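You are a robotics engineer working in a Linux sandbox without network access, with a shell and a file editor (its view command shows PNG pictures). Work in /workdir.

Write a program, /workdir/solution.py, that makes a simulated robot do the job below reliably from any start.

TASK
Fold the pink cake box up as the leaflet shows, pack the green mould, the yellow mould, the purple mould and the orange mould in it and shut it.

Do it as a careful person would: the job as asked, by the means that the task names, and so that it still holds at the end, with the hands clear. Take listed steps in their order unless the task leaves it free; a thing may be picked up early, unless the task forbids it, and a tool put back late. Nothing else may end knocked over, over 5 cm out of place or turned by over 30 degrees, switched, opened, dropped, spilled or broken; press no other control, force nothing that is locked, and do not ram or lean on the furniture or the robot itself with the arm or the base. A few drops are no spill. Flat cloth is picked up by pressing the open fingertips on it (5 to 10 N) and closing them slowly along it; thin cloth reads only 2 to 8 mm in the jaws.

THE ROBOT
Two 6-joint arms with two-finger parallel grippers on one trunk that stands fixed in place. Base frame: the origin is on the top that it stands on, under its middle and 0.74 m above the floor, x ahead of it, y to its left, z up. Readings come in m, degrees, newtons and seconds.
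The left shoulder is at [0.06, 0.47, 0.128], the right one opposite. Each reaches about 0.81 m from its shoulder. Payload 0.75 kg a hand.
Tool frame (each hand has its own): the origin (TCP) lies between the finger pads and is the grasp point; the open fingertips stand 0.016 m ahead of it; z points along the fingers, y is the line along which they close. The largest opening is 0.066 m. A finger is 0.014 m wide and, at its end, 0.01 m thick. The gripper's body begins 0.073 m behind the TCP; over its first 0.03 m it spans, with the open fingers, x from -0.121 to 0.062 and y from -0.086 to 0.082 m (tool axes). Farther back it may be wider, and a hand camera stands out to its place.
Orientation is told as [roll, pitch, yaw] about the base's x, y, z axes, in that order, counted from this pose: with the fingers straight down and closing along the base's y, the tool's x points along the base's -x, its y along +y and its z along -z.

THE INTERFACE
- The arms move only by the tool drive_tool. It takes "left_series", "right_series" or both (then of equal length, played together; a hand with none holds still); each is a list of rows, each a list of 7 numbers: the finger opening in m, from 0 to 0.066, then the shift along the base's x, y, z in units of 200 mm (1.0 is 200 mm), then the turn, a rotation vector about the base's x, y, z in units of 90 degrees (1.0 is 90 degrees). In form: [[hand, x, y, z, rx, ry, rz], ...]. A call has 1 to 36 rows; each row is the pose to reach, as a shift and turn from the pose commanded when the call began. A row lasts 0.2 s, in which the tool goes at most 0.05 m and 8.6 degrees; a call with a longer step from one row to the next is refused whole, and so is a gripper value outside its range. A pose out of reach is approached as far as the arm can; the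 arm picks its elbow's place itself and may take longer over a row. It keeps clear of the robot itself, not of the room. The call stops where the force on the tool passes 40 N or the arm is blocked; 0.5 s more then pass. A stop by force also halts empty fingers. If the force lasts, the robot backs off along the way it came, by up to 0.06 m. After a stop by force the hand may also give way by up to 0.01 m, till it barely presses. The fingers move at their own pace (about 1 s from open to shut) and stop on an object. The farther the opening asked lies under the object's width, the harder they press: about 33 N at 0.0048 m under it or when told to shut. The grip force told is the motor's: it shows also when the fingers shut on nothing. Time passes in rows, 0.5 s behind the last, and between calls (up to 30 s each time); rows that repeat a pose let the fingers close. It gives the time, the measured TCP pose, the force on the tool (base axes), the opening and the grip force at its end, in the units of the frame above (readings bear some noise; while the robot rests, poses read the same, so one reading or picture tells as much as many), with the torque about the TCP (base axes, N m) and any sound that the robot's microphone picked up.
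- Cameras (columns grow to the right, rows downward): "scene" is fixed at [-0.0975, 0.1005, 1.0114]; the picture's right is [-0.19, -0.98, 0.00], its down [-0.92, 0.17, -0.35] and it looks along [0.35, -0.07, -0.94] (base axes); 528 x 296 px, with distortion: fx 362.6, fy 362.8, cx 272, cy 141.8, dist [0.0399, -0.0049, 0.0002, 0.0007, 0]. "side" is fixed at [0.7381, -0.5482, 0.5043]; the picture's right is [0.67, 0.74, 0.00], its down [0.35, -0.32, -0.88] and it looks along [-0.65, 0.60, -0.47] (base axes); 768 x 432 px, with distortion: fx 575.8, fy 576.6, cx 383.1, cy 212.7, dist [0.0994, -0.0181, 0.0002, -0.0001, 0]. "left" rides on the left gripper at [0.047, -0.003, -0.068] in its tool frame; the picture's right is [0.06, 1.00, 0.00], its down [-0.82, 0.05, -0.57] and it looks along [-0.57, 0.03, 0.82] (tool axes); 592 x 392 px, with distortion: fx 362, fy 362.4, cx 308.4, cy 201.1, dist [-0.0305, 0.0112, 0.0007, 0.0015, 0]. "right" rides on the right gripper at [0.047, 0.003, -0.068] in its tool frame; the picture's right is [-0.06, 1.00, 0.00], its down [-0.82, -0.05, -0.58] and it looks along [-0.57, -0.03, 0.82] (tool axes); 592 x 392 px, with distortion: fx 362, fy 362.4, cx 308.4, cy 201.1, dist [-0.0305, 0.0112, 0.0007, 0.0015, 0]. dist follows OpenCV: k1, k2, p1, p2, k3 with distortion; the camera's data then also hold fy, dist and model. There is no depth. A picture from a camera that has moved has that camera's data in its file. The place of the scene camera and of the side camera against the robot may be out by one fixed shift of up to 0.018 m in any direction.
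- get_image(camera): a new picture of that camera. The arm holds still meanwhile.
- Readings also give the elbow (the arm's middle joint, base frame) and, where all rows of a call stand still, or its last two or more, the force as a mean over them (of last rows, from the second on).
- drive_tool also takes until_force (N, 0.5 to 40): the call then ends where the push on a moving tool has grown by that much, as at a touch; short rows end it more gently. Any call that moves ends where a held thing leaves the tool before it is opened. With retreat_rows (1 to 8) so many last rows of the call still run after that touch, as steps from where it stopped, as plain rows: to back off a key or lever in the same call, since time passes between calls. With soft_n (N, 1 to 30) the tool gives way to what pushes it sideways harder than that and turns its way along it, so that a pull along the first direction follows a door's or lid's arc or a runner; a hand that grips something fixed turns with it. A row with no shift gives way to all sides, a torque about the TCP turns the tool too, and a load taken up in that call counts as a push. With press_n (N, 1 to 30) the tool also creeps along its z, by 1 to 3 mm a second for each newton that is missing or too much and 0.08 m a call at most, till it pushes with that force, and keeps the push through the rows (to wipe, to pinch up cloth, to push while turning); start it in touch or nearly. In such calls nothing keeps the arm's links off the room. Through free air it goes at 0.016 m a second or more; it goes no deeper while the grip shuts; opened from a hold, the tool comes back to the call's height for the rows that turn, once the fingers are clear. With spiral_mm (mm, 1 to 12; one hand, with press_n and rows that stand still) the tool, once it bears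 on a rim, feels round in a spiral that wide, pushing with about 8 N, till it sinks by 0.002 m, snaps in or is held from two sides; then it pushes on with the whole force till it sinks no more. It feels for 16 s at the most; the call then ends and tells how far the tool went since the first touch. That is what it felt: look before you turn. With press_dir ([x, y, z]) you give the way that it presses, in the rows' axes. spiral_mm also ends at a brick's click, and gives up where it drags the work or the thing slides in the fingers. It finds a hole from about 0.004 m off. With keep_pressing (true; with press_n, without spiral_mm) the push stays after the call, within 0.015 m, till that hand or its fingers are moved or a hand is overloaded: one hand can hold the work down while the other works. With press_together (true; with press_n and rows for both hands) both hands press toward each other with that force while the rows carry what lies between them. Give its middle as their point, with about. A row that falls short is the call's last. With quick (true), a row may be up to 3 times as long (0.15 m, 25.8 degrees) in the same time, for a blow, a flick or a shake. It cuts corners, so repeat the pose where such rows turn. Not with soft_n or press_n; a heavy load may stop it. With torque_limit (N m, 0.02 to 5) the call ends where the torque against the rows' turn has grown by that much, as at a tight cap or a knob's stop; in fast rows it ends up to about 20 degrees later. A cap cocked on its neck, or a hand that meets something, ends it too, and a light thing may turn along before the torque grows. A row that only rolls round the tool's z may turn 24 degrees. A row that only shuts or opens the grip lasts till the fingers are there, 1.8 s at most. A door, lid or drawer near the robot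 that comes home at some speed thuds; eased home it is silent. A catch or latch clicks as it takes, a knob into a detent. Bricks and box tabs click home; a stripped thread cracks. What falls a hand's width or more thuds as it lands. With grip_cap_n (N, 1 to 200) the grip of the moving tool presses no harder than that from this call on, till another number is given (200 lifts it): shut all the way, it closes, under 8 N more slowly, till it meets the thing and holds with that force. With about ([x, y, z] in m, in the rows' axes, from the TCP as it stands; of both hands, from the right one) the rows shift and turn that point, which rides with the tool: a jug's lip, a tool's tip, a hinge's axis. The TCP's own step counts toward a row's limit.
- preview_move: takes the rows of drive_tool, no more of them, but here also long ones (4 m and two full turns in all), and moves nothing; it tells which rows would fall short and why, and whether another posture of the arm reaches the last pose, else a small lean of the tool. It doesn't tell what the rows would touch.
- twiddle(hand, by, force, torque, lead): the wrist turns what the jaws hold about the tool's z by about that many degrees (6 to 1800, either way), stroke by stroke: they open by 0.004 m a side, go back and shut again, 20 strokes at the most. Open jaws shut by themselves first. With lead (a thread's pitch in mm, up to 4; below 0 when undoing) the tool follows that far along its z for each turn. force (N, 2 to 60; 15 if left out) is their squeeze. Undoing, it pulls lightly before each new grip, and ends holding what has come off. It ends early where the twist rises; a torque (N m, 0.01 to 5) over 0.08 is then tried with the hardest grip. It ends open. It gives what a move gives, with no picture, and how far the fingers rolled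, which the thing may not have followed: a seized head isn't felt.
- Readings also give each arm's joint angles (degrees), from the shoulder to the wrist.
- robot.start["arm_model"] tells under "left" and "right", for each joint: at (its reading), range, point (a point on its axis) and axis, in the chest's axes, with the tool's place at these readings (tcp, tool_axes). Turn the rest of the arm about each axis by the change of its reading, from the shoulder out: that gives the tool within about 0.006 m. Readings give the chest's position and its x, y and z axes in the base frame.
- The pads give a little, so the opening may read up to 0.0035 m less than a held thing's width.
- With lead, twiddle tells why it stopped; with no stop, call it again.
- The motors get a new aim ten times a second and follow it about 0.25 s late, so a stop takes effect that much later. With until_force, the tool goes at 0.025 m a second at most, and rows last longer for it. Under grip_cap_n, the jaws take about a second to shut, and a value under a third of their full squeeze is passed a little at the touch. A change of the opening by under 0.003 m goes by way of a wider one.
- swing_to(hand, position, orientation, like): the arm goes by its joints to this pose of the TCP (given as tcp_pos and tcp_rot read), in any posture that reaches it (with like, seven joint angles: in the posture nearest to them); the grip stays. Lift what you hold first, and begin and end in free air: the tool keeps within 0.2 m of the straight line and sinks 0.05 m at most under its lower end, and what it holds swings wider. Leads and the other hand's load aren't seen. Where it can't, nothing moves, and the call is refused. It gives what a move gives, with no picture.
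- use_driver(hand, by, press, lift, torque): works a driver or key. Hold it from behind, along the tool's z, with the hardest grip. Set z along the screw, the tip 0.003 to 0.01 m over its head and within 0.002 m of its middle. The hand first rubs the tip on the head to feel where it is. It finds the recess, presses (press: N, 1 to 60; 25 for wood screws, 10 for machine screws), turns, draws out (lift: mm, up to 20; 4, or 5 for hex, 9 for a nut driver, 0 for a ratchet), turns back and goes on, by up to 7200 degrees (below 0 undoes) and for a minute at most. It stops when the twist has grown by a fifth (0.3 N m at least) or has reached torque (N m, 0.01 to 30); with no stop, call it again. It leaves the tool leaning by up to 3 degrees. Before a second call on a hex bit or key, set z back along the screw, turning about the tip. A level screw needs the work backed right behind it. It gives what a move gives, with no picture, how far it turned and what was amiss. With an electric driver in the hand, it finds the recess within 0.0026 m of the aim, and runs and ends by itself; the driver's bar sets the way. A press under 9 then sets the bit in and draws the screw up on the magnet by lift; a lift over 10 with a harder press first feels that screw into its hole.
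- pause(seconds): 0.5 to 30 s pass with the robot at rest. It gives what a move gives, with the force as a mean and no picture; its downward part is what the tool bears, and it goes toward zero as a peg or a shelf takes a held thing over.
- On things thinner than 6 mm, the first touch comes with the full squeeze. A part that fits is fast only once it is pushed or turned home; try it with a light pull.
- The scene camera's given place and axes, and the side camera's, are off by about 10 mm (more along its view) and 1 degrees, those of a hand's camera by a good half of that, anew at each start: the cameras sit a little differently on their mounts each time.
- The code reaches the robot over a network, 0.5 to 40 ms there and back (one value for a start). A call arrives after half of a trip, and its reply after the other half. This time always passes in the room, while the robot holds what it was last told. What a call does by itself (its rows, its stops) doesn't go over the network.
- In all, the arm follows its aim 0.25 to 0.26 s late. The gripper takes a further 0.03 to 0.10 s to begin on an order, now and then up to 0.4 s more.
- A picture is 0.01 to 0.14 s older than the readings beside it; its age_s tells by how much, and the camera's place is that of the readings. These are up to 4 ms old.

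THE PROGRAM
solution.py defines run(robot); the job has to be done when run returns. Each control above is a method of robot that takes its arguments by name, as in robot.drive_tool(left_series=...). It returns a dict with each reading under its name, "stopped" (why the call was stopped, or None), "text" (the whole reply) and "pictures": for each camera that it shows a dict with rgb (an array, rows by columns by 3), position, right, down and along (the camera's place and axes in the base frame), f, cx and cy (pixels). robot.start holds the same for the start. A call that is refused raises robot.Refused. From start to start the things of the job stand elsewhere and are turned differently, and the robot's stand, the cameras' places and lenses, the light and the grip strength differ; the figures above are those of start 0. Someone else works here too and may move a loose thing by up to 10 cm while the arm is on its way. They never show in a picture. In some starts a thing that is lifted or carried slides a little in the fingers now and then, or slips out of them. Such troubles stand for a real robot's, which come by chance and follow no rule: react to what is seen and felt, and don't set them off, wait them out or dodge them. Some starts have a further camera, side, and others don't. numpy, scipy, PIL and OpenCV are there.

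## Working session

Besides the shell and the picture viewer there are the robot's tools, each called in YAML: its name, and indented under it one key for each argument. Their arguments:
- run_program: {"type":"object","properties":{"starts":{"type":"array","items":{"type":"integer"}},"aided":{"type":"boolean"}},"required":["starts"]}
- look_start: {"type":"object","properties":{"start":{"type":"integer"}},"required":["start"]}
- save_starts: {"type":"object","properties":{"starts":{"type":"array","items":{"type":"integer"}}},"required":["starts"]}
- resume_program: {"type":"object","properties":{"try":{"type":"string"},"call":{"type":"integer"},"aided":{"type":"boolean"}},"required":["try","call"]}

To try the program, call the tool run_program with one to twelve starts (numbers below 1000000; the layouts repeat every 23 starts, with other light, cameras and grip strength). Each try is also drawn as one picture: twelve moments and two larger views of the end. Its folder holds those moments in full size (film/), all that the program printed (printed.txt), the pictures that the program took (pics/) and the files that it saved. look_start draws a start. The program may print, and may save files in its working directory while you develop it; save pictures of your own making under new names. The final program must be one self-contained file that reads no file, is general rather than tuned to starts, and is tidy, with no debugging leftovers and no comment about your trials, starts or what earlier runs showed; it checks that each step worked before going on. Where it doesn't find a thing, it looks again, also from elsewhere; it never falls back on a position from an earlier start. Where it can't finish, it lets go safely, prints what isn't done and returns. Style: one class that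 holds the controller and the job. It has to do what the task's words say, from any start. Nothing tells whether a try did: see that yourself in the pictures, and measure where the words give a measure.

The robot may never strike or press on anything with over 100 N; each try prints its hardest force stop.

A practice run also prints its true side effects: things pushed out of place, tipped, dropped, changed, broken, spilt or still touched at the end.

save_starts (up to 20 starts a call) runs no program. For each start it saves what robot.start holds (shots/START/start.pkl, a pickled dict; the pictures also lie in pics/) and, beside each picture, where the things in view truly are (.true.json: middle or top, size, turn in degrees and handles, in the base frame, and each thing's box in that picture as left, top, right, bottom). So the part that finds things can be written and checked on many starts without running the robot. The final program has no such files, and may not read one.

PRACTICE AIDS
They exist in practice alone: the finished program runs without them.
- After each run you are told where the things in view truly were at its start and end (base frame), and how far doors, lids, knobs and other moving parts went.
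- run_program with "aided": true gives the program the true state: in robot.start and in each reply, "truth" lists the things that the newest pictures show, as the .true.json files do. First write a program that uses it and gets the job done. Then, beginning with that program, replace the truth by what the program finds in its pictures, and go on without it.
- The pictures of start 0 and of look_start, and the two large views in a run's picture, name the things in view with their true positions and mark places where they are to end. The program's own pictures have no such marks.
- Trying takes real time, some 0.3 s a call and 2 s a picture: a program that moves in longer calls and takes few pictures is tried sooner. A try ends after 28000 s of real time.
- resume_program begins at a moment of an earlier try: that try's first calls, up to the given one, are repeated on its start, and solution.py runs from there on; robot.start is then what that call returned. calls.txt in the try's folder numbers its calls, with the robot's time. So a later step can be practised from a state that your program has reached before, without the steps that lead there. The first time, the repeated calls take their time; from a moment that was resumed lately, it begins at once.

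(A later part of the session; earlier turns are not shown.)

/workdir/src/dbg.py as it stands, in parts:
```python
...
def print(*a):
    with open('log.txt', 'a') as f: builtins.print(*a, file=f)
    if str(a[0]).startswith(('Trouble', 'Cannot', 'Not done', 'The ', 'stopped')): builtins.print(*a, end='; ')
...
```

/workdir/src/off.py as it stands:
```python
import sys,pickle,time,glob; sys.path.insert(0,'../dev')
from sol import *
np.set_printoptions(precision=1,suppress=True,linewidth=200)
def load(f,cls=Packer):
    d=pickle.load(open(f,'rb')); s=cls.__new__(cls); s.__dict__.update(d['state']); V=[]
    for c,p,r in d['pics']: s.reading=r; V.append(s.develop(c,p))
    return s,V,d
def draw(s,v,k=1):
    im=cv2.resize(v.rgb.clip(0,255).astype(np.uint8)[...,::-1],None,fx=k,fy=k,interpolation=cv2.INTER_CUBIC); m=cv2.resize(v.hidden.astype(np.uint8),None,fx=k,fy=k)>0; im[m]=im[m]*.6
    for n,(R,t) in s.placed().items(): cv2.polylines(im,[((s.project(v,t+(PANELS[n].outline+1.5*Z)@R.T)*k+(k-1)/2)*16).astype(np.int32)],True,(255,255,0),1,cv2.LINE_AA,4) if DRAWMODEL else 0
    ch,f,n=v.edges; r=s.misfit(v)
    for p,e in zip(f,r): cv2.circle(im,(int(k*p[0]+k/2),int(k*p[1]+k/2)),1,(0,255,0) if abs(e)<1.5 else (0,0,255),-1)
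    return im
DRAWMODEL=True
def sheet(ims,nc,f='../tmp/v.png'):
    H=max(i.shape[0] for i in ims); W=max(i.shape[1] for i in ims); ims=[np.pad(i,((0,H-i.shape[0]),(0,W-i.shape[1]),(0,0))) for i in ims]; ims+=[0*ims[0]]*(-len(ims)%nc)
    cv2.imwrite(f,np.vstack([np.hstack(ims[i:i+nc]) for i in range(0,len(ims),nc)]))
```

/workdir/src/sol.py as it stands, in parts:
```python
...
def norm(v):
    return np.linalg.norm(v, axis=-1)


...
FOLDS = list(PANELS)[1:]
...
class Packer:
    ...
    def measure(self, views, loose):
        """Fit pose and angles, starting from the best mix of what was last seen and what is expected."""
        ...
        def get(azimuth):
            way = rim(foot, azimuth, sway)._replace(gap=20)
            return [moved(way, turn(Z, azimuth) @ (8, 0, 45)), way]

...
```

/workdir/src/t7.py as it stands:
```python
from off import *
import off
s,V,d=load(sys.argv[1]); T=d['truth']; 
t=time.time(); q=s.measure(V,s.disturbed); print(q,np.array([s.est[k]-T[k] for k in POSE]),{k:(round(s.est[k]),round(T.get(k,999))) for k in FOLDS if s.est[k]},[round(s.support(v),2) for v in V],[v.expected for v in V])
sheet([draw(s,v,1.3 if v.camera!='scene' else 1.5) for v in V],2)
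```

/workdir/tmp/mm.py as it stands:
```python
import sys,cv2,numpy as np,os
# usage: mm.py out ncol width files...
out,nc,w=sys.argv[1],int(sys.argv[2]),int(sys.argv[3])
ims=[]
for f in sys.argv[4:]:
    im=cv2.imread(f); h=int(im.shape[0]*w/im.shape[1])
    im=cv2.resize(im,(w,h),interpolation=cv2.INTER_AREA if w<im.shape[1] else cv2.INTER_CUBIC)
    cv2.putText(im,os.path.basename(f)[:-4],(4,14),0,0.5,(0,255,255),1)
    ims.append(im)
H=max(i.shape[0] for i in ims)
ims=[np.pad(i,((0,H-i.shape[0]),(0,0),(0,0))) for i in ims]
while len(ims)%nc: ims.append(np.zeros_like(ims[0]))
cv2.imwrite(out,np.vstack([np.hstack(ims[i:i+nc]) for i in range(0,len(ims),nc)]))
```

resume_program:
  try: "071_start10"
  call: 370
  aided: true

```text
start 10: the program crashed; ended at 893 s after 0 calls; force stops 0; side effects: cake box right side is still touched; cake box right inner is still touched; picture: runs/072_start10/film.png
truly, at the start (base frame, m): pink cake box middle [0.185, -0.127, 0.002], turned 64.0 degrees; mould middle [0.166, 0.24, 0.02], turned 72.0 degrees; pink cake box inside top [0.181, -0.126, 0.003], turned 64.0 degrees; mould middle [0.192, 0.32, 0.02], turned 79.0 degrees; mould middle [0.086, 0.266, 0.02], turned 86.0 degrees; mould middle [0.112, 0.346, 0.02], turned 93.0 degrees; small white board middle [0.139, 0.293, 0.005], turned 72.0 degrees; pink cake box left front ear middle [0.202, -0.278, 0.002], turned to -0.0 degrees (shut 90.0, open 0.0); pink cake box front wall middle [0.259, -0.163, 0.002], turned to -0.0 degrees (shut 90.0, open 0.0); pink cake box left inner wall middle [0.099, -0.306, 0.002], turned to 0.0 degrees (shut 90.0, open 0.0); pink cake box left wall top middle [0.112, -0.279, 0.002], turned to 0.0 degrees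 (shut 90.0, open 0.0); pink cake box left outer wall middle [0.126, -0.25, 0.002], turned to -0.0 degrees (shut 90.0, open 0.0); pink cake box right inner wall middle [0.271, 0.052, 0.002], turned to 0.0 degrees (shut 90.0, open 0.0); pink cake box right wall top middle [0.258, 0.024, 0.002], turned to 0.0 degrees (shut 90.0, open 0.0)
truly, at the end (base frame, m): pink cake box middle [0.289, 0.027, 0.002], turned 89.0 degrees; mould middle [0.272, -0.03, 0.013], turned 66.0 degrees; pink cake box inside top [0.285, 0.027, 0.003], turned 89.0 degrees; mould middle [0.281, 0.014, 0.013], turned 74.0 degrees; mould middle [0.29, 0.057, 0.013], turned 110.0 degrees; mould middle [0.3, 0.102, 0.013], turned 143.0 degrees; pink cake box right wall top middle [0.292, 0.132, 0.058], turned to 81.6 degrees (shut 90.0, open 0.0); pink cake box right inner wall middle [0.292, 0.129, 0.031], turned to 98.8 degrees (shut 90.0, open 0.0); pink cake box right outer wall middle [0.292, 0.135, 0.03], turned to 89.6 degrees (shut 90.0, open 0.0); pink cake box right front ear middle [0.323, 0.131, 0.029], turned to 89.5 degrees (shut 90.0, open 0.0); pink cake box right back ear middle [0.262, 0.133, 0.028], turned to 89.5 degrees (shut 90.0, open 0.0); pink cake box right lid wing middle [0.245, 0.144, 0.111], turned to 21.6 degrees (shut 90.0, open 0.0); pink cake box front wall middle [0.344, 0.025, 0.029], turned to 88.4 degrees (shut 90.0, open 0.0); pink cake box back wall middle [0.236, 0.028, 0.03], turned to 90.4 degrees (shut 90.0, open 0.0); pink cake box lid middle [0.235, 0.028, 0.11], turned to -1.3 degrees (shut 90.0, open 0.0); pink cake box tuck flap middle [0.255, 0.028, 0.174], turned to 60.9 degrees (shut 90.0, open 0.0)
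truly, parts that move: pink cake box left front ear turns from 90 (shut) to 0 (open) degrees: -0 at the start, -26 to 166.8 on the way, 89.5 at the end; pink cake box front wall turns from 90 (shut) to 0 (open) degrees: -0 at the start, -0 to 147.3 on the way, 88.4 at the end; pink cake box left inner wall turns from 90 (shut) to 0 (open) degrees: 0 at the start, 0 to 110.6 on the way, 92.6 at the end; pink cake box left wall top turns from 90 (shut) to 0 (open) degrees: 0 at the start, 0 to 98.2 on the way, 86.8 at the end; pink cake box left outer wall turns from 90 (shut) to 0 (open) degrees: -0 at the start, -0.1 to 90.9 on the way, 89.5 at the end; pink cake box right inner wall turns from 90 (shut) to 0 (open) degrees: 0 at the start, 0 to 110.7 on the way, 98.8 at the end; pink cake box right wall top turns from 90 (shut) to 0 (open) degrees: 0 at the start, 0 to 97.9 on the way, 81.6 at the end; pink cake box left back ear turns from 90 (shut) to 0 (open) degrees: 0 at the start, -38.1 to 145.6 on the way, 89.5 at the end
Traceback (most recent call last):
  File "solution.py", line 1632, in run
    def run(robot): globals().update(VERBOSE=True, SIDECAM=True, SPLIT=True); Dbg.look = lambda s, *a, **k: sys.exit(); go(robot, steps=1)
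                                                                                                                        ~~^^^^^^^^^^^^^^^^
  File "solution.py", line 1622, in go
    f = min(sorted(glob.glob('/workdir/runs/*/at_*.pkl')), key=far); d = pickle.load(open(f, 'rb')); r = d['reading']; assert far(f) < 3
                                                                                                                              ^^^^^^^^^^
AssertionError
```

View /workdir/tmp/v.png

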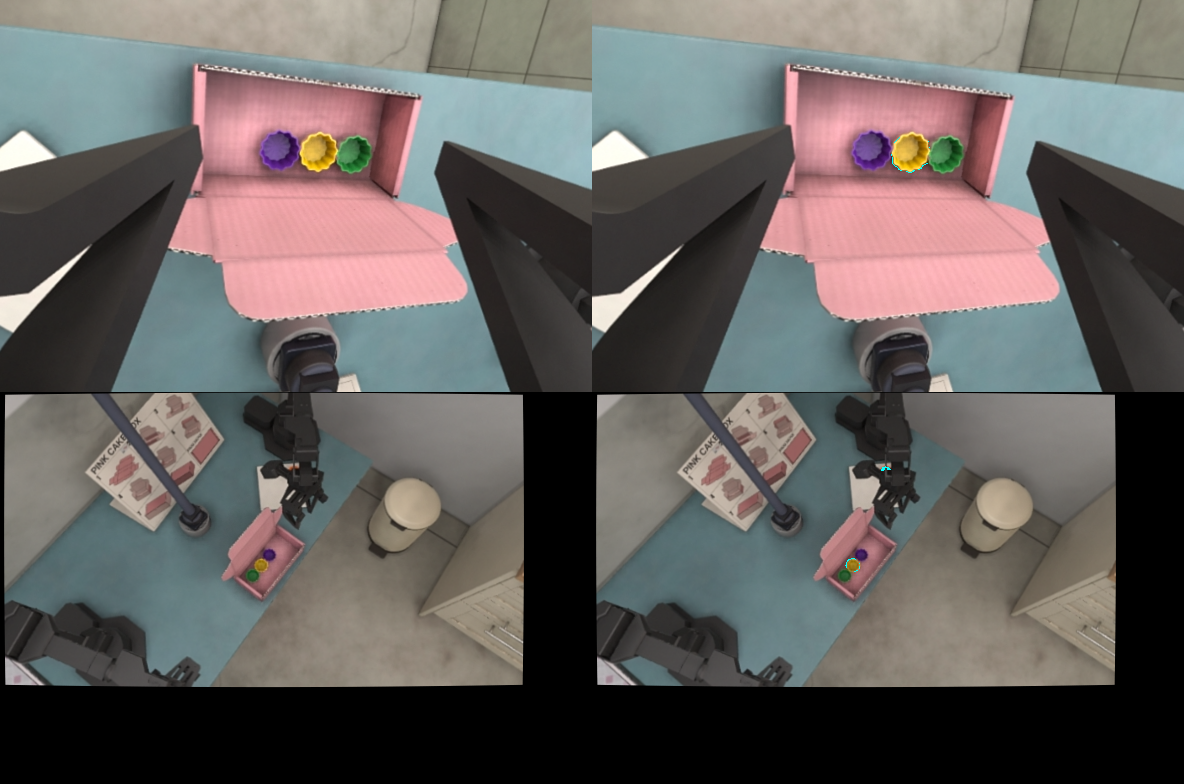

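```bash
cd /workdir/runs/071_start10; ls pics | grep png | tail -22 | tr '\n' ' '; sed -n '368,392p' calls.txt | cut -c1-150; ls film; cd /workdir/src; export OMP_NUM_THREADS=1; python3 t7.py ../runs/071_start10/look34.pkl
```

```text
409_scene.png 415_left.png 417_right.png 418_scene.png 424_left.png 426_right.png 427_scene.png 429_left.png 431_right.png 432_scene.png 434_left.png 436_right.png 437_scene.png 445_left.png 447_right.png 448_scene.png 450_left.png 452_right.png 453_scene.png 455_left.png 457_right.png 458_scene.png 368 900.8 s drive_tool
369 900.8 s get_image
370 900.9 s get_image
371 903.0 s drive_tool
372 904.3 s drive_tool
373 905.2 s drive_tool
374 907.8 s drive_tool
375 911.0 s drive_tool
376 911.0 s get_image
377 911.1 s get_image
378 917.9 s drive_tool
379 924.4 s drive_tool
380 936.9 s pause
381 939.4 s drive_tool
382 942.0 s drive_tool
383 942.0 s get_image
384 944.0 s drive_tool
385 944.0 s get_image
386 944.1 s get_image
387 952.2 s drive_tool
388 958.6 s drive_tool
389 971.1 s pause
390 973.6 s drive_tool
391 976.0 s drive_tool
392 976.0 s get_image
00_0s.png
01_95s.png
02_163s.png
03_304s.png
04_475s.png
05_599s.png
06_645s.png
07_713s.png
08_872s.png
09_984s.png
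10_1009s.png
11_1037s.png
0.7300613496932515 [-3.9  3.1  0.6] {'front': (88, 88), 'back': (94, 91), 'lid': (8, 11), 'tuck': (57, 56), 'front ear+': (90, 90), 'back ear+': (83, 90), 'wing+': (89, 87), 'outer+': (91, 90), 'top+': (80, 84), 'inner+': (100, 95), 'front ear-': (95, 90), 'back ear-': (82, 90), 'wing-': (83, 83), 'outer-': (90, 90), 'top-': (88, 94), 'inner-': (99, 94)} [np.float64(0.77), np.float64(0.85), np.float64(0.57)] [np.int64(151), np.int64(260), np.int64(241)]
```

View /workdir/tmp/v.png

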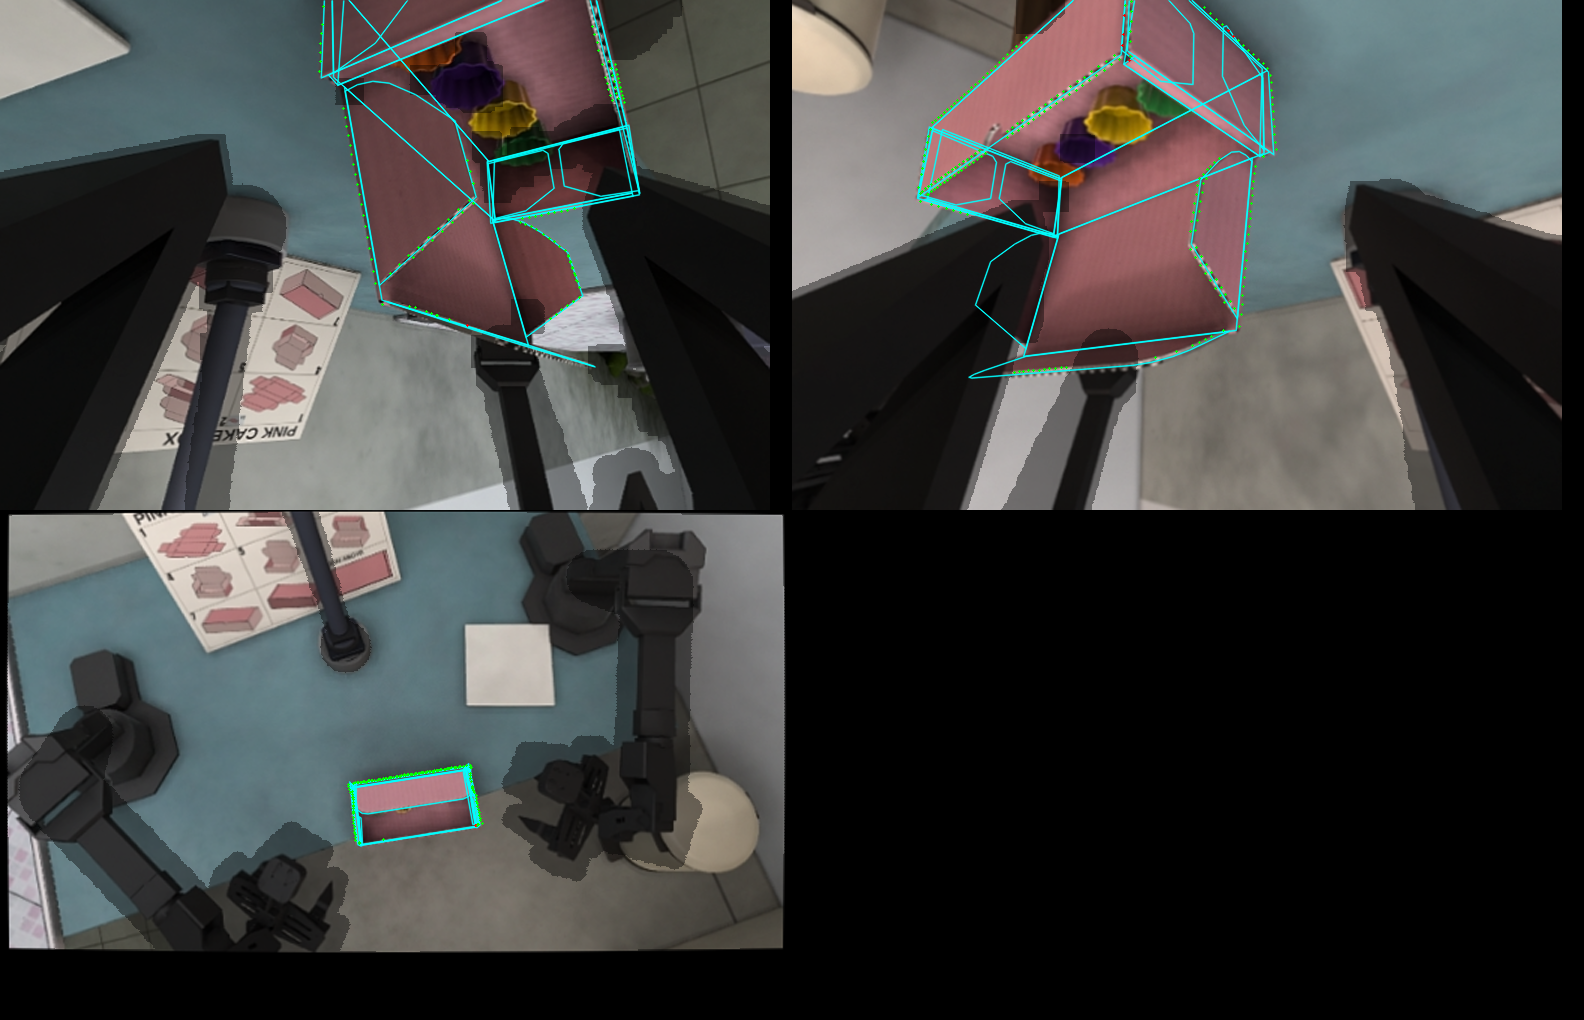

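```bash
cd /workdir/src; export OMP_NUM_THREADS=1; cat > t9.py <<'EOF'
from off import *
ims=[]
for f in sys.argv[1:]:
    s,V,d=load('../runs/'+f+'.pkl'); T=d['truth']; q=s.measure(V,s.disturbed); print(f,round(q,2),{k:(round(s.est[k]),round(T.get(k,999))) for k in FOLDS if abs(s.est[k]-T.get(k,0))>6})
    ims+=[draw(s,v,1.1 if v.camera!='scene' else 1.3) for v in V]
sheet(ims,2)
EOF
python3 t9.py 071_start2/look32 071_start12/look07
```

```text
071_start2/look32 0.74 {'back ear+': (80, 89), 'wing+': (66, 86), 'inner+': (102, 93), 'back ear-': (83, 90), 'wing-': (0, 19), 'top-': (75, 85), 'inner-': (89, 95)}
071_start12/look07 0.71 {'wing+': (0, -15), 'back ear-': (91, 35)}
```

View /workdir/tmp/v.png

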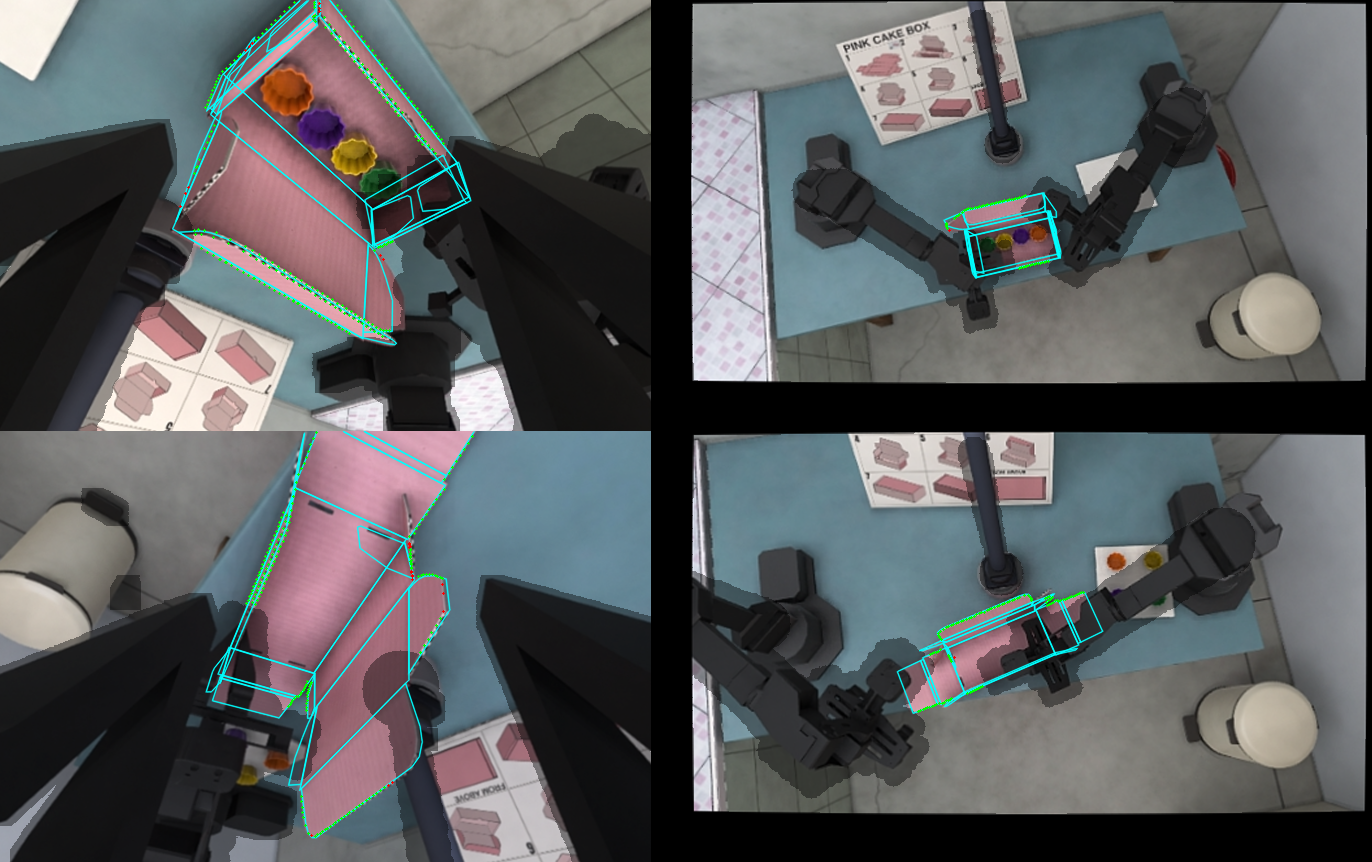

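```bash
cd /workdir/runs; ls 071_start6/pics | grep left.png | tail -22 | tr '\n' ' '; echo; ls 071_start9/pics | grep png | tail -8 | tr '\n' ' '; sed -n '262,280p' 071_start9/calls.txt | tr '\n' ';'; cd 071_start6; python3 /workdir/tmp/mm.py /workdir/tmp/v.png 3 480 $(ls pics/*left.png | tail -14 | head -12 | sed -n '1p;2p;3p;8p;9p;10p') $(ls ../071_start9/pics/*left.png | tail -2) $(ls ../071_start9/film/*.png | tail -1)
```

```text
309_left.png 311_left.png 321_left.png 325_left.png 327_left.png 330_left.png 332_left.png 335_left.png 337_left.png 345_left.png 351_left.png 353_left.png 356_left.png 358_left.png 369_left.png 375_left.png 377_left.png 380_left.png 382_left.png 385_left.png 387_left.png 398_left.png 
285_scene.png 288_left.png 289_scene.png 295_left.png 296_scene.png 297_scene.png 299_left.png 301_left.png 262 615.3 s get_image;263 615.4 s get_image;264 616.4 s get_image;265 621.0 s drive_tool;266 621.0 s get_image;267 623.2 s drive_tool;268 623.2 s get_image;269 627.0 s drive_tool;270 628.3 s drive_tool;271 629.4 s drive_tool;272 630.9 s drive_tool;273 631.6 s swing_to;274 632.3 s swing_to;275 633.2 s drive_tool;276 634.2 s drive_tool;277 634.9 s drive_tool;278 635.6 s drive_tool;279 637.7 s drive_tool;280 638.5 s drive_tool;
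```

View /workdir/tmp/v.png

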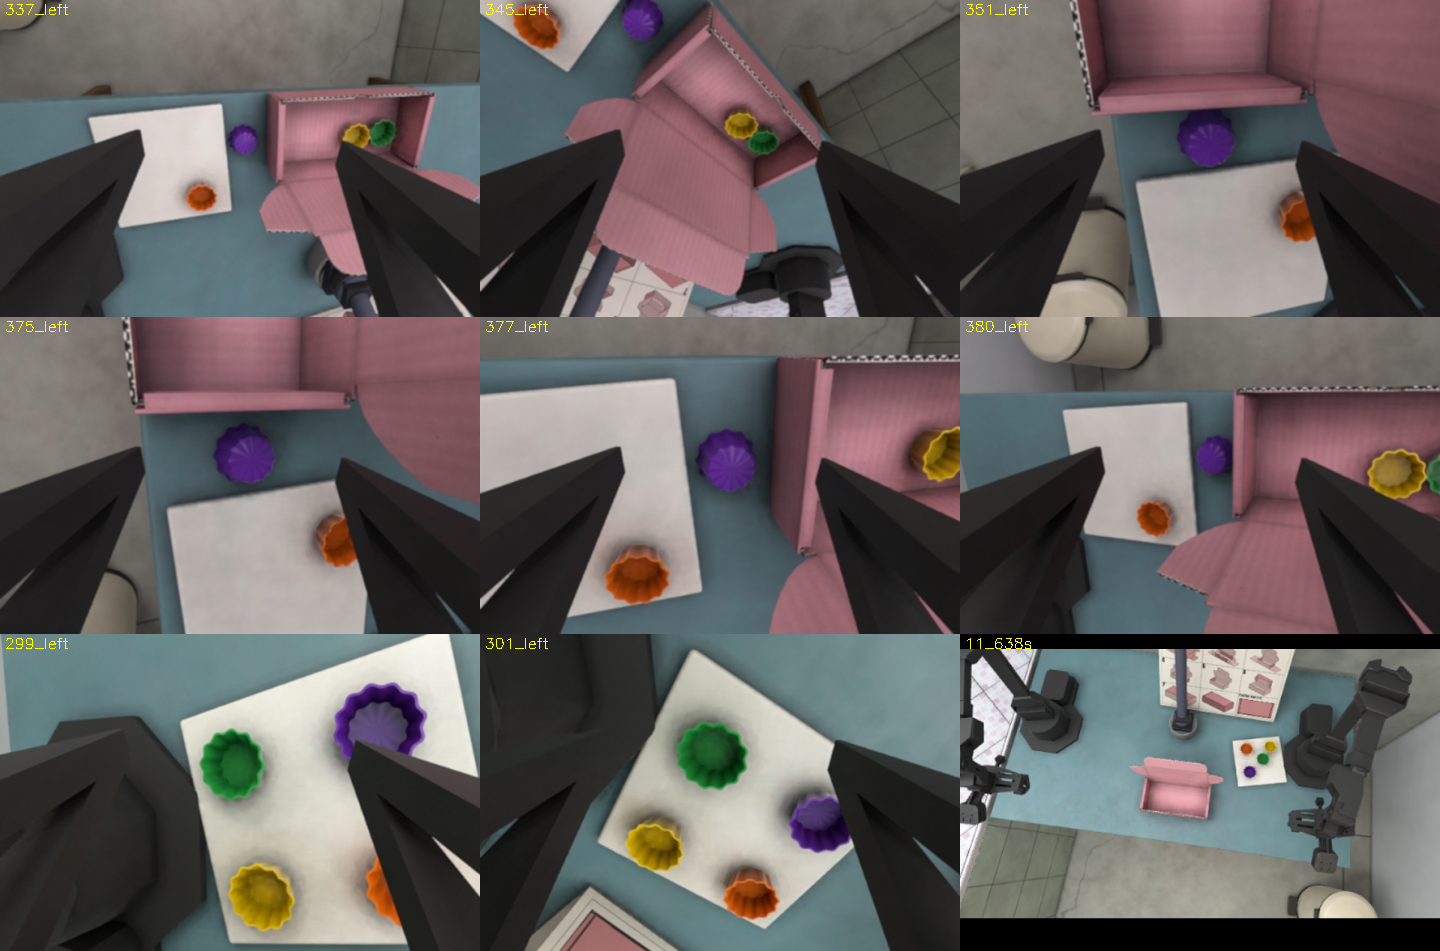

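```bash
cd /workdir/runs/071_start6; ls pics | grep png | tail -52 | head -26 | tr '\n' ' '; sed -n '270,305p' calls.txt | tr '\n' ';'; python3 /workdir/tmp/mm.py /workdir/tmp/v.png 3 480 pics/309_left.png pics/311_left.png pics/321_left.png pics/322_scene.png pics/325_left.png pics/327_left.png pics/330_left.png pics/332_left.png pics/335_left.png
```

```text
255_scene.png 270_left.png 271_scene.png 277_left.png 278_scene.png 281_left.png 282_scene.png 288_left.png 289_scene.png 290_scene.png 292_left.png 294_left.png 305_left.png 306_scene.png 307_scene.png 309_left.png 311_left.png 321_left.png 322_scene.png 323_scene.png 325_left.png 327_left.png 328_scene.png 330_left.png 332_left.png 333_scene.png 270 667.3 s drive_tool;271 667.4 s get_image;272 667.4 s get_image;273 668.5 s get_image;274 672.5 s drive_tool;275 672.6 s get_image;276 674.8 s drive_tool;277 674.8 s get_image;278 679.9 s drive_tool;279 681.2 s drive_tool;280 682.6 s drive_tool;281 684.8 s drive_tool;282 687.6 s drive_tool;283 689.8 s drive_tool;284 690.7 s drive_tool;285 692.6 s drive_tool;286 697.9 s drive_tool;287 697.9 s get_image;288 698.0 s get_image;289 699.0 s get_image;290 704.3 s drive_tool;291 704.3 s get_image;292 711.9 s drive_tool;293 711.9 s get_image;294 712.0 s get_image;295 719.2 s drive_tool;296 719.3 s get_image;297 725.0 s drive_tool;298 725.0 s get_image;299 725.1 s get_image;300 727.8 s drive_tool;301 727.9 s get_image;302 730.5 s drive_tool;303 730.6 s get_image;304 731.4 s drive_tool;305 732.1 s drive_tool;
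```

View /workdir/tmp/v.png

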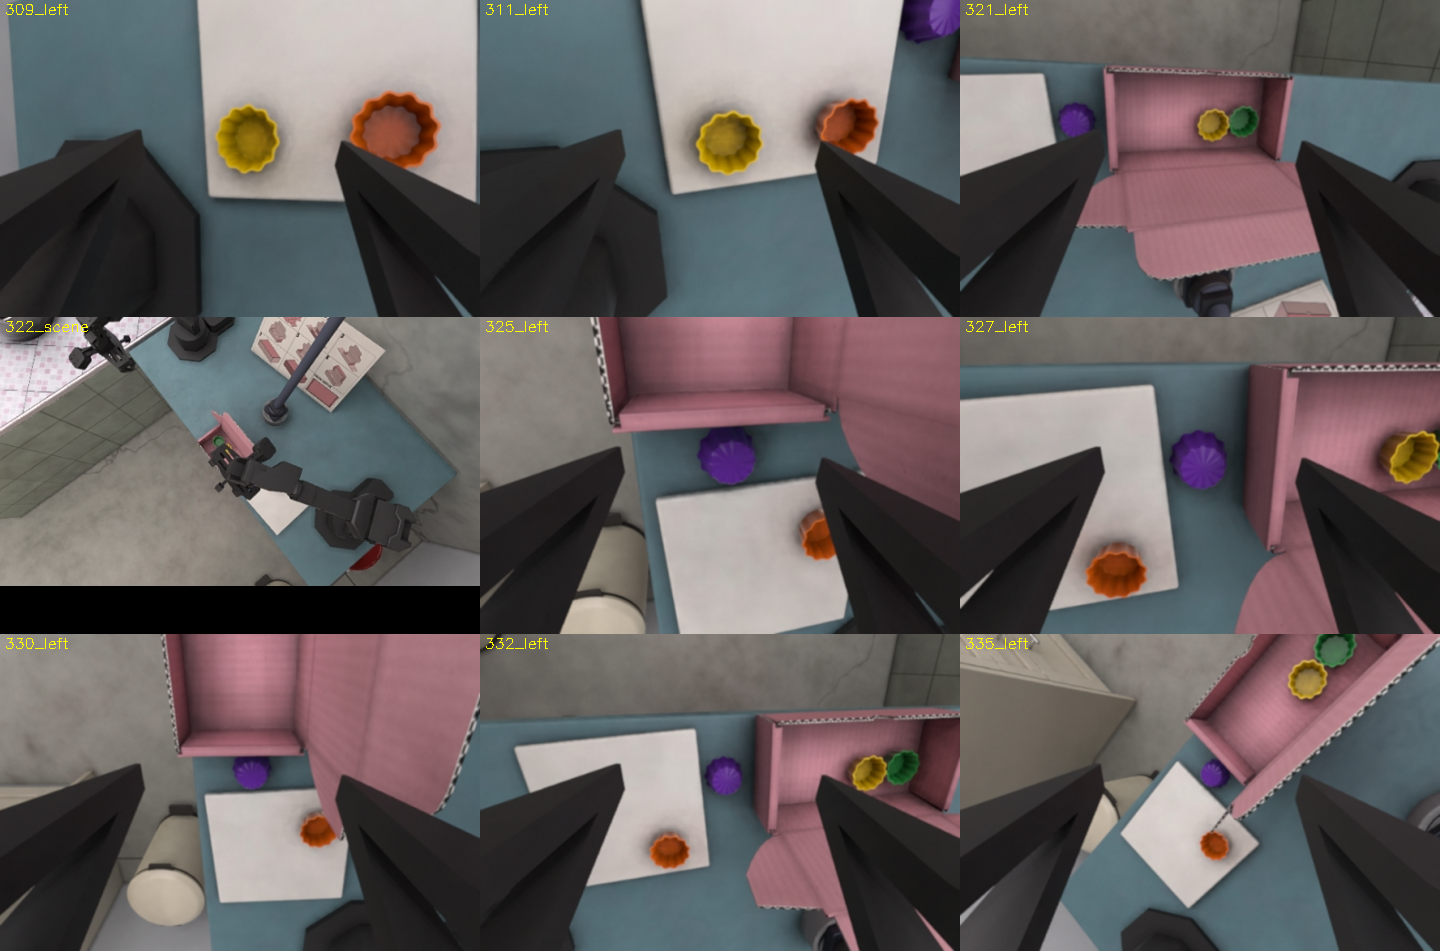

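```bash
cd /workdir/runs/071_start6; sed -n '1,/green_mould/p' log.txt | cut -c1-150; cd /workdir/src; cat > t10.py <<'EOF'
import pickle,sys,glob,numpy as np
np.set_printoptions(precision=0,suppress=True,linewidth=200)
for r in sys.argv[1:]:
  last=None
  for f in sorted(glob.glob(f'../runs/{r}/look*.pkl')):
    d=pickle.load(open(f,'rb')); M=np.array([t['centre'] for t in d['tm']])*1e3
    if last is None: last=M
    for m in M:
        if np.linalg.norm(last-m,axis=1).min()>3: print(r,f[-10:],m,[t.get('tilt') for t in d['tm']]); last=np.r_[last,[m]]
EOF
python3 t10.py 071_start{0,2,3,4,6,9}
```

```text
blank_found #0
  cal True support [99, 78, 85, 77, 66, 76, 91, 76, 79, 87, 66, 87, 89, 68, 82, 85, 76, 87, 90] own [0.09, 0.06, 0.06, 0.23, 0.31, 0.21]
   left [-0.7 -0.3  0.3  2.   1.1  1.3] [ 0.6 -0.1 -0.2  3.1 -6.7 -4.2] [-0.2  0.2  0.  -0.1  1.3  1.9]
   right [-0.6 -0.7 -0.   3.3  1.4 -1.1] [-0.1 -0.1 -0.2  0.7 -2.2  2.4] [ 0.1  0.3 -0.  -0.  -2.  -0.2]
  cal t71 (181 -76 28) err[-6.9  0.7  0.1]
front_wall_folded #44
  look2 0.86 t103 (228 -127 15) err[-6.9 -0.   0.6]
  look3 0.91 t165 (226 -129 15) err[-6.9 -0.1  0.7] front=88 fe+=-11 fe-=-12
back_wall_folded #71
  look4 0.70 t195 (244 -135 19) err[ -2.8 -15.4  -1. ] tilt7 back=16[6] lid=19[12] tuck=15[3] wing+=0[-6] o+=0[5]
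  look5 0.90 t245 (219 -122 17) err[-7.1  0.2  0.5] back=89 lid=2 tuck=-10 be+=-18 wing+=0[-8] be-=-19
back_ear-_folded #102
    tight grab_front left (1, 0) margin 39@1 room 12@1
  look6 0.94 t258 (228 -83 10) err[-7.1  0.2  0.2] wing+=0[-8]
    tight fold_ear right ((88, 76, 50, 28, 5), (46, 43, 42, 36, 34), (42, 42, 40, 36, 35)) margin 20@1 room -3@2
    NOTE #112 right hand out of reach, approached as far as the arm can: row 7 (row 7: the arm would meet the robot's body; short by 0
  look7 0.87 t304 (230 -74 10) err[-7.4  1.9  0.7] tilt1 back=83 wing+=0[-8] be-=85 wing-=0[13]
front_ear-_folded #119
    tight fold_ear right (40, 16, 34) margin 51@1 room 8@15
  look8 0.86 t325 (228 -75 10) err[-7.1  1.8  0. ] lid=-3 wing+=0[-8] fe-=90 wing-=0[13]
back_ear+_folded #126
    tight grab_front right (-1, 0) margin 39@1 room 6@1
  look9 0.83 t348 (238 -95 0) err[-6.9 -0.3  0.1] wing-=0[13]
  look10 0.86 t401 (238 -97 0) err[-6.7 -0.1  0.1] back=72 be+=84 wing+=0[-8] wing-=0[13]
front_ear+_folded #145
  look11 0.88 t420 (238 -98 0) err[-6.4 -1.   0.1] fe+=88 wing-=0[13]
side_flap+_raised #152
  look12 0.87 t440 (239 -95 0) err[-6.1 -0.9  0.5] wing+=0[-8] o+=43[45] top+=36[31] wing-=0[13]
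side_flap-_raised #162
  look13 0.89 t465 (237 3 1) err[-7.6  1.2  0.6] wing+=0[-8]
  look14 0.90 t485 (236 2 1) err[-7.6  1.3  0.6] back=76[74] wing+=0[-8] top+=36[31] wing-=0[13] o-=45 top-=33
side_wall-_locked #184
  look15 0.84 t497 (237 2 1) err[-7.4  1.4  0.6] back=86[84] wing+=0[-8] top+=36[31] wing-=0[13]
    tight roll_side right (4, 12) margin 36@2 room 4@10
    NOTE #198 heard: click, click
  look16 0.82 t534 (237 2 0) err[-7.1  1.   0.5] wing+=0[-8] top+=36[31] wing-=0[13] o-=89 top-=80 i-=100
  look17 0.82 t546 (237 2 0) err[-7.2  1.   0.4] wing+=0[-8] top+=36[31] wing-=0[13] top-=80[86] i-=100[93]
side_wall+_locked #212
  look18 0.81 t566 (235 -2 1) err[-6.2 -0.8  0.6] wing-=0[13] top-=80[86] i-=100[93]
    tight roll_side left (6, 16) margin 39@9 room 3@10
    NOTE #231 heard: click, click
  look19 0.77 t604 (235 -2 1) err[-6.4 -1.2  0.7] be+=84[89] o+=90 top+=80 i+=100 wing-=0[12] top-=80[86] i-=100[93]
  look20 0.80 t616 (234 -2 1) err[-6.7 -1.1  0.5] lid=2[-1] be+=84[90] wing+=0[-8] top+=80[88] i+=100[91] wing-=0[12] top-=80[86] i-=100[93]
green_mould_packed #245
071_start0 look25.pkl [259. -46.  13.] [0, 0, 0, 0]
071_start0 look26.pkl [125. 274.  20.] [0, 0, 0, 0]
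071_start0 look26.pkl [188. 284.  20.] [0, 0, 0, 0]
071_start0 look26.pkl [161. 205.  20.] [0, 0, 0, 0]
071_start0 look27.pkl [263.   3.  13.] [0, 0, 0, 0]
071_start0 look28.pkl [263.  -1.  13.] [0, 0, 0, 0]
071_start0 look28.pkl [266.  42.  13.] [0, 0, 0, 0]
071_start0 look29.pkl [263. -45.  13.] [0, 0, 0, 0]
071_start0 look29.pkl [266.  87.  13.] [0, 0, 0, 0]
071_start0 look30.pkl [252. -98.  14.] [0, 0, 0, 0]
071_start0 look30.pkl [254. -53.  14.] [0, 0, 0, 0]
071_start0 look30.pkl [258. -10.  14.] [0, 0, 0, 0]
071_start0 look30.pkl [256.  34.  14.] [0, 0, 0, 0]
071_start0 look31.pkl [255. -11.  14.] [0, 0, 0, 0]
071_start0 look32.pkl [ 255. -103.   13.] [0, 0, 0, 0]
071_start0 look32.pkl [256. -58.  13.] [0, 0, 0, 0]
071_start0 look32.pkl [259. -16.  13.] [0, 0, 0, 0]
071_start0 look32.pkl [257.  29.  13.] [0, 0, 0, 0]
071_start0 look34.pkl [251. -47.  14.] [0, 0, 0, 0]
071_start0 look34.pkl [252.  -2.  14.] [0, 0, 0, 0]
071_start0 look34.pkl [255.  41.  14.] [0, 0, 0, 0]
071_start0 look34.pkl [252.  85.  13.] [0, 0, 0, 0]
071_start0 look36.pkl [248. -44.  13.] [0, 0, 0, 0]
071_start0 look36.pkl [249.   1.  13.] [0, 0, 0, 0]
071_start0 look36.pkl [253.  44.  13.] [0, 0, 0, 0]
071_start0 look36.pkl [251.  88.  13.] [0, 0, 0, 0]
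071_start2 look25.pkl [261. -45.  13.] [0, 0, 0, 0]
071_start2 look25.pkl [217. 223.  20.] [0, 0, 0, 0]
071_start2 look25.pkl [128. 302.  20.] [0, 0, 0, 0]
071_start2 look25.pkl [212. 306.  20.] [0, 0, 0, 0]
071_start2 look26.pkl [266. -45.  13.] [0, 0, 0, 0]
071_start2 look26.pkl [266.  -1.  13.] [0, 0, 0, 0]
071_start2 look27.pkl [272. -45.  13.] [0, 0, 0, 0]
071_start2 look27.pkl [272.  -1.  13.] [0, 0, 0, 0]
071_start2 look27.pkl [269.  42.  13.] [0, 0, 0, 0]
071_start2 look28.pkl [275.   0.  13.] [0, 0, 0, 0]
071_start2 look28.pkl [273.  43.  13.] [0, 0, 0, 0]
071_start2 look28.pkl [276.  88.  13.] [0, 0, 0, 0]
071_start2 look29.pkl [255. -95.  13.] [0, 0, 0, 0]
071_start2 look29.pkl [255. -50.  13.] [0, 0, 0, 0]
071_start2 look29.pkl [252.  -7.  13.] [0, 0, 0, 0]
071_start2 look29.pkl [255.  38.  13.] [0, 0, 0, 0]
071_start2 look32.pkl [258. -99.  13.] [0, 0, 0, 0]
071_start2 look32.pkl [258. -55.  13.] [0, 0, 0, 0]
071_start2 look32.pkl [255. -12.  13.] [0, 0, 0, 0]
071_start2 look32.pkl [257.  33.  13.] [0, 0, 0, 0]
071_start2 look34.pkl [257. -48.  15.] [0, 0, 0, 0]
071_start2 look34.pkl [257.  -4.  14.] [0, 0, 0, 0]
071_start2 look34.pkl [255.  84.  14.] [0, 0, 0, 0]
071_start2 look35.pkl [253.  42.  14.] [0, 0, 0, 0]
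071_start2 look35.pkl [256.  87.  14.] [0, 0, 0, 0]
071_start2 look36.pkl [256. -44.  13.] [0, 0, 0, 0]
071_start2 look36.pkl [257.   0.  13.] [0, 0, 0, 0]
071_start3 look25.pkl [261. -43.  13.] [0, 0, 0, 0]
071_start3 look26.pkl [266.   1.  13.] [0, 0, 0, 0]
071_start3 look27.pkl [265. -42.  13.] [0, 0, 0, 0]
071_start3 look27.pkl [269.  43.  13.] [0, 0, 0, 0]
071_start3 look28.pkl [270.   1.  13.] [0, 0, 0, 0]
071_start3 look28.pkl [272.  44.  13.] [0, 0, 0, 0]
071_start3 look28.pkl [271.  87.  13.] [0, 0, 0, 0]
071_start3 look29.pkl [252. -93.  14.] [0, 0, 0, 0]
071_start3 look29.pkl [254. -51.  14.] [0, 0, 0, 0]
071_start3 look29.pkl [256.  -8.  14.] [0, 0, 0, 0]
071_start3 look29.pkl [255.  36.  14.] [0, 0, 0, 0]
071_start3 look30.pkl [252.  34.  14.] [0, 0, 0, 0]
071_start3 look31.pkl [254. -99.  13.] [0, 0, 0, 0]
071_start3 look31.pkl [256. -56.  13.] [0, 0, 0, 0]
071_start3 look31.pkl [257. -14.  13.] [0, 0, 0, 0]
071_start3 look31.pkl [255.  30.  13.] [0, 0, 0, 0]
071_start3 look32.pkl [248. -46.  15.] [1, 1, 1, 1]
071_start3 look32.pkl [250.  -4.  15.] [1, 1, 1, 1]
071_start3 look32.pkl [251.  39.  14.] [1, 1, 1, 1]
071_start3 look32.pkl [249.  82.  14.] [1, 1, 1, 1]
071_start3 look33.pkl [247. -43.  15.] [1, 1, 1, 1]
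071_start3 look33.pkl [249.  -1.  15.] [1, 1, 1, 1]
071_start3 look33.pkl [250.  85.  14.] [1, 1, 1, 1]
071_start3 look34.pkl [245. -40.  13.] [0, 0, 0, 0]
071_start3 look34.pkl [248.   3.  13.] [0, 0, 0, 0]
071_start3 look34.pkl [250.  45.  13.] [0, 0, 0, 0]
071_start3 look34.pkl [249.  88.  13.] [0, 0, 0, 0]
071_start4 look10.pkl [143. 183.  20.] [0, 0, 0, 0]
071_start4 look24.pkl [266. -42.  13.] [0, 0, 0, 0]
071_start4 look24.pkl [181. 279.  20.] [0, 0, 0, 0]
071_start4 look25.pkl [269.   2.  13.] [0, 0, 0, 0]
071_start4 look25.pkl [181. 273.  20.] [0, 0, 0, 0]
071_start4 look25.pkl [213. 195.  20.] [0, 0, 0, 0]
071_start4 look26.pkl [272. -42.  13.] [0, 0, 0, 0]
071_start4 look26.pkl [272.  45.  13.] [0, 0, 0, 0]
071_start4 look27.pkl [260. -91.  14.] [1, 1, 1, 0]
071_start4 look27.pkl [261. -47.  15.] [1, 1, 1, 0]
071_start4 look27.pkl [260.  -4.  15.] [1, 1, 1, 0]
071_start4 look28.pkl [258.  -7.  14.] [0, 0, 0, 0]
071_start4 look29.pkl [264. -98.  13.] [0, 0, 0, 23]
071_start4 look29.pkl [264. -54.  13.] [0, 0, 0, 23]
071_start4 look29.pkl [263. -12.  13.] [0, 0, 0, 23]
071_start4 look29.pkl [222. 139.  16.] [0, 0, 0, 23]
071_start4 look30.pkl [222. 131.  10.] [0, 0, 0, 0]
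071_start4 look31.pkl [259. -44.  14.] [0, 0, 0, 5]
071_start4 look31.pkl [259.   0.  14.] [0, 0, 0, 5]
071_start4 look31.pkl [258.  42.  14.] [0, 0, 0, 5]
071_start4 look31.pkl [225. 150.  12.] [0, 0, 0, 5]
071_start4 look33.pkl [257. -40.  13.] [0, 0, 0, 11]
071_start4 look33.pkl [257.   5.  13.] [0, 0, 0, 11]
071_start4 look33.pkl [257.  47.  13.] [0, 0, 0, 11]
071_start4 look33.pkl [228. 153.  13.] [0, 0, 0, 11]
071_start6 look19.pkl [244. 166.  10.] [0, 0, 180, 0]
071_start6 look23.pkl [242. -44.  13.] [0, 0, 180, 0]
071_start6 look24.pkl [246. -45.  13.] [0, 0, 180, 0]
071_start6 look24.pkl [241.  -2.  13.] [0, 0, 180, 0]
071_start6 look27.pkl [239. 156.  10.] [0, 0, 180, 0]
```

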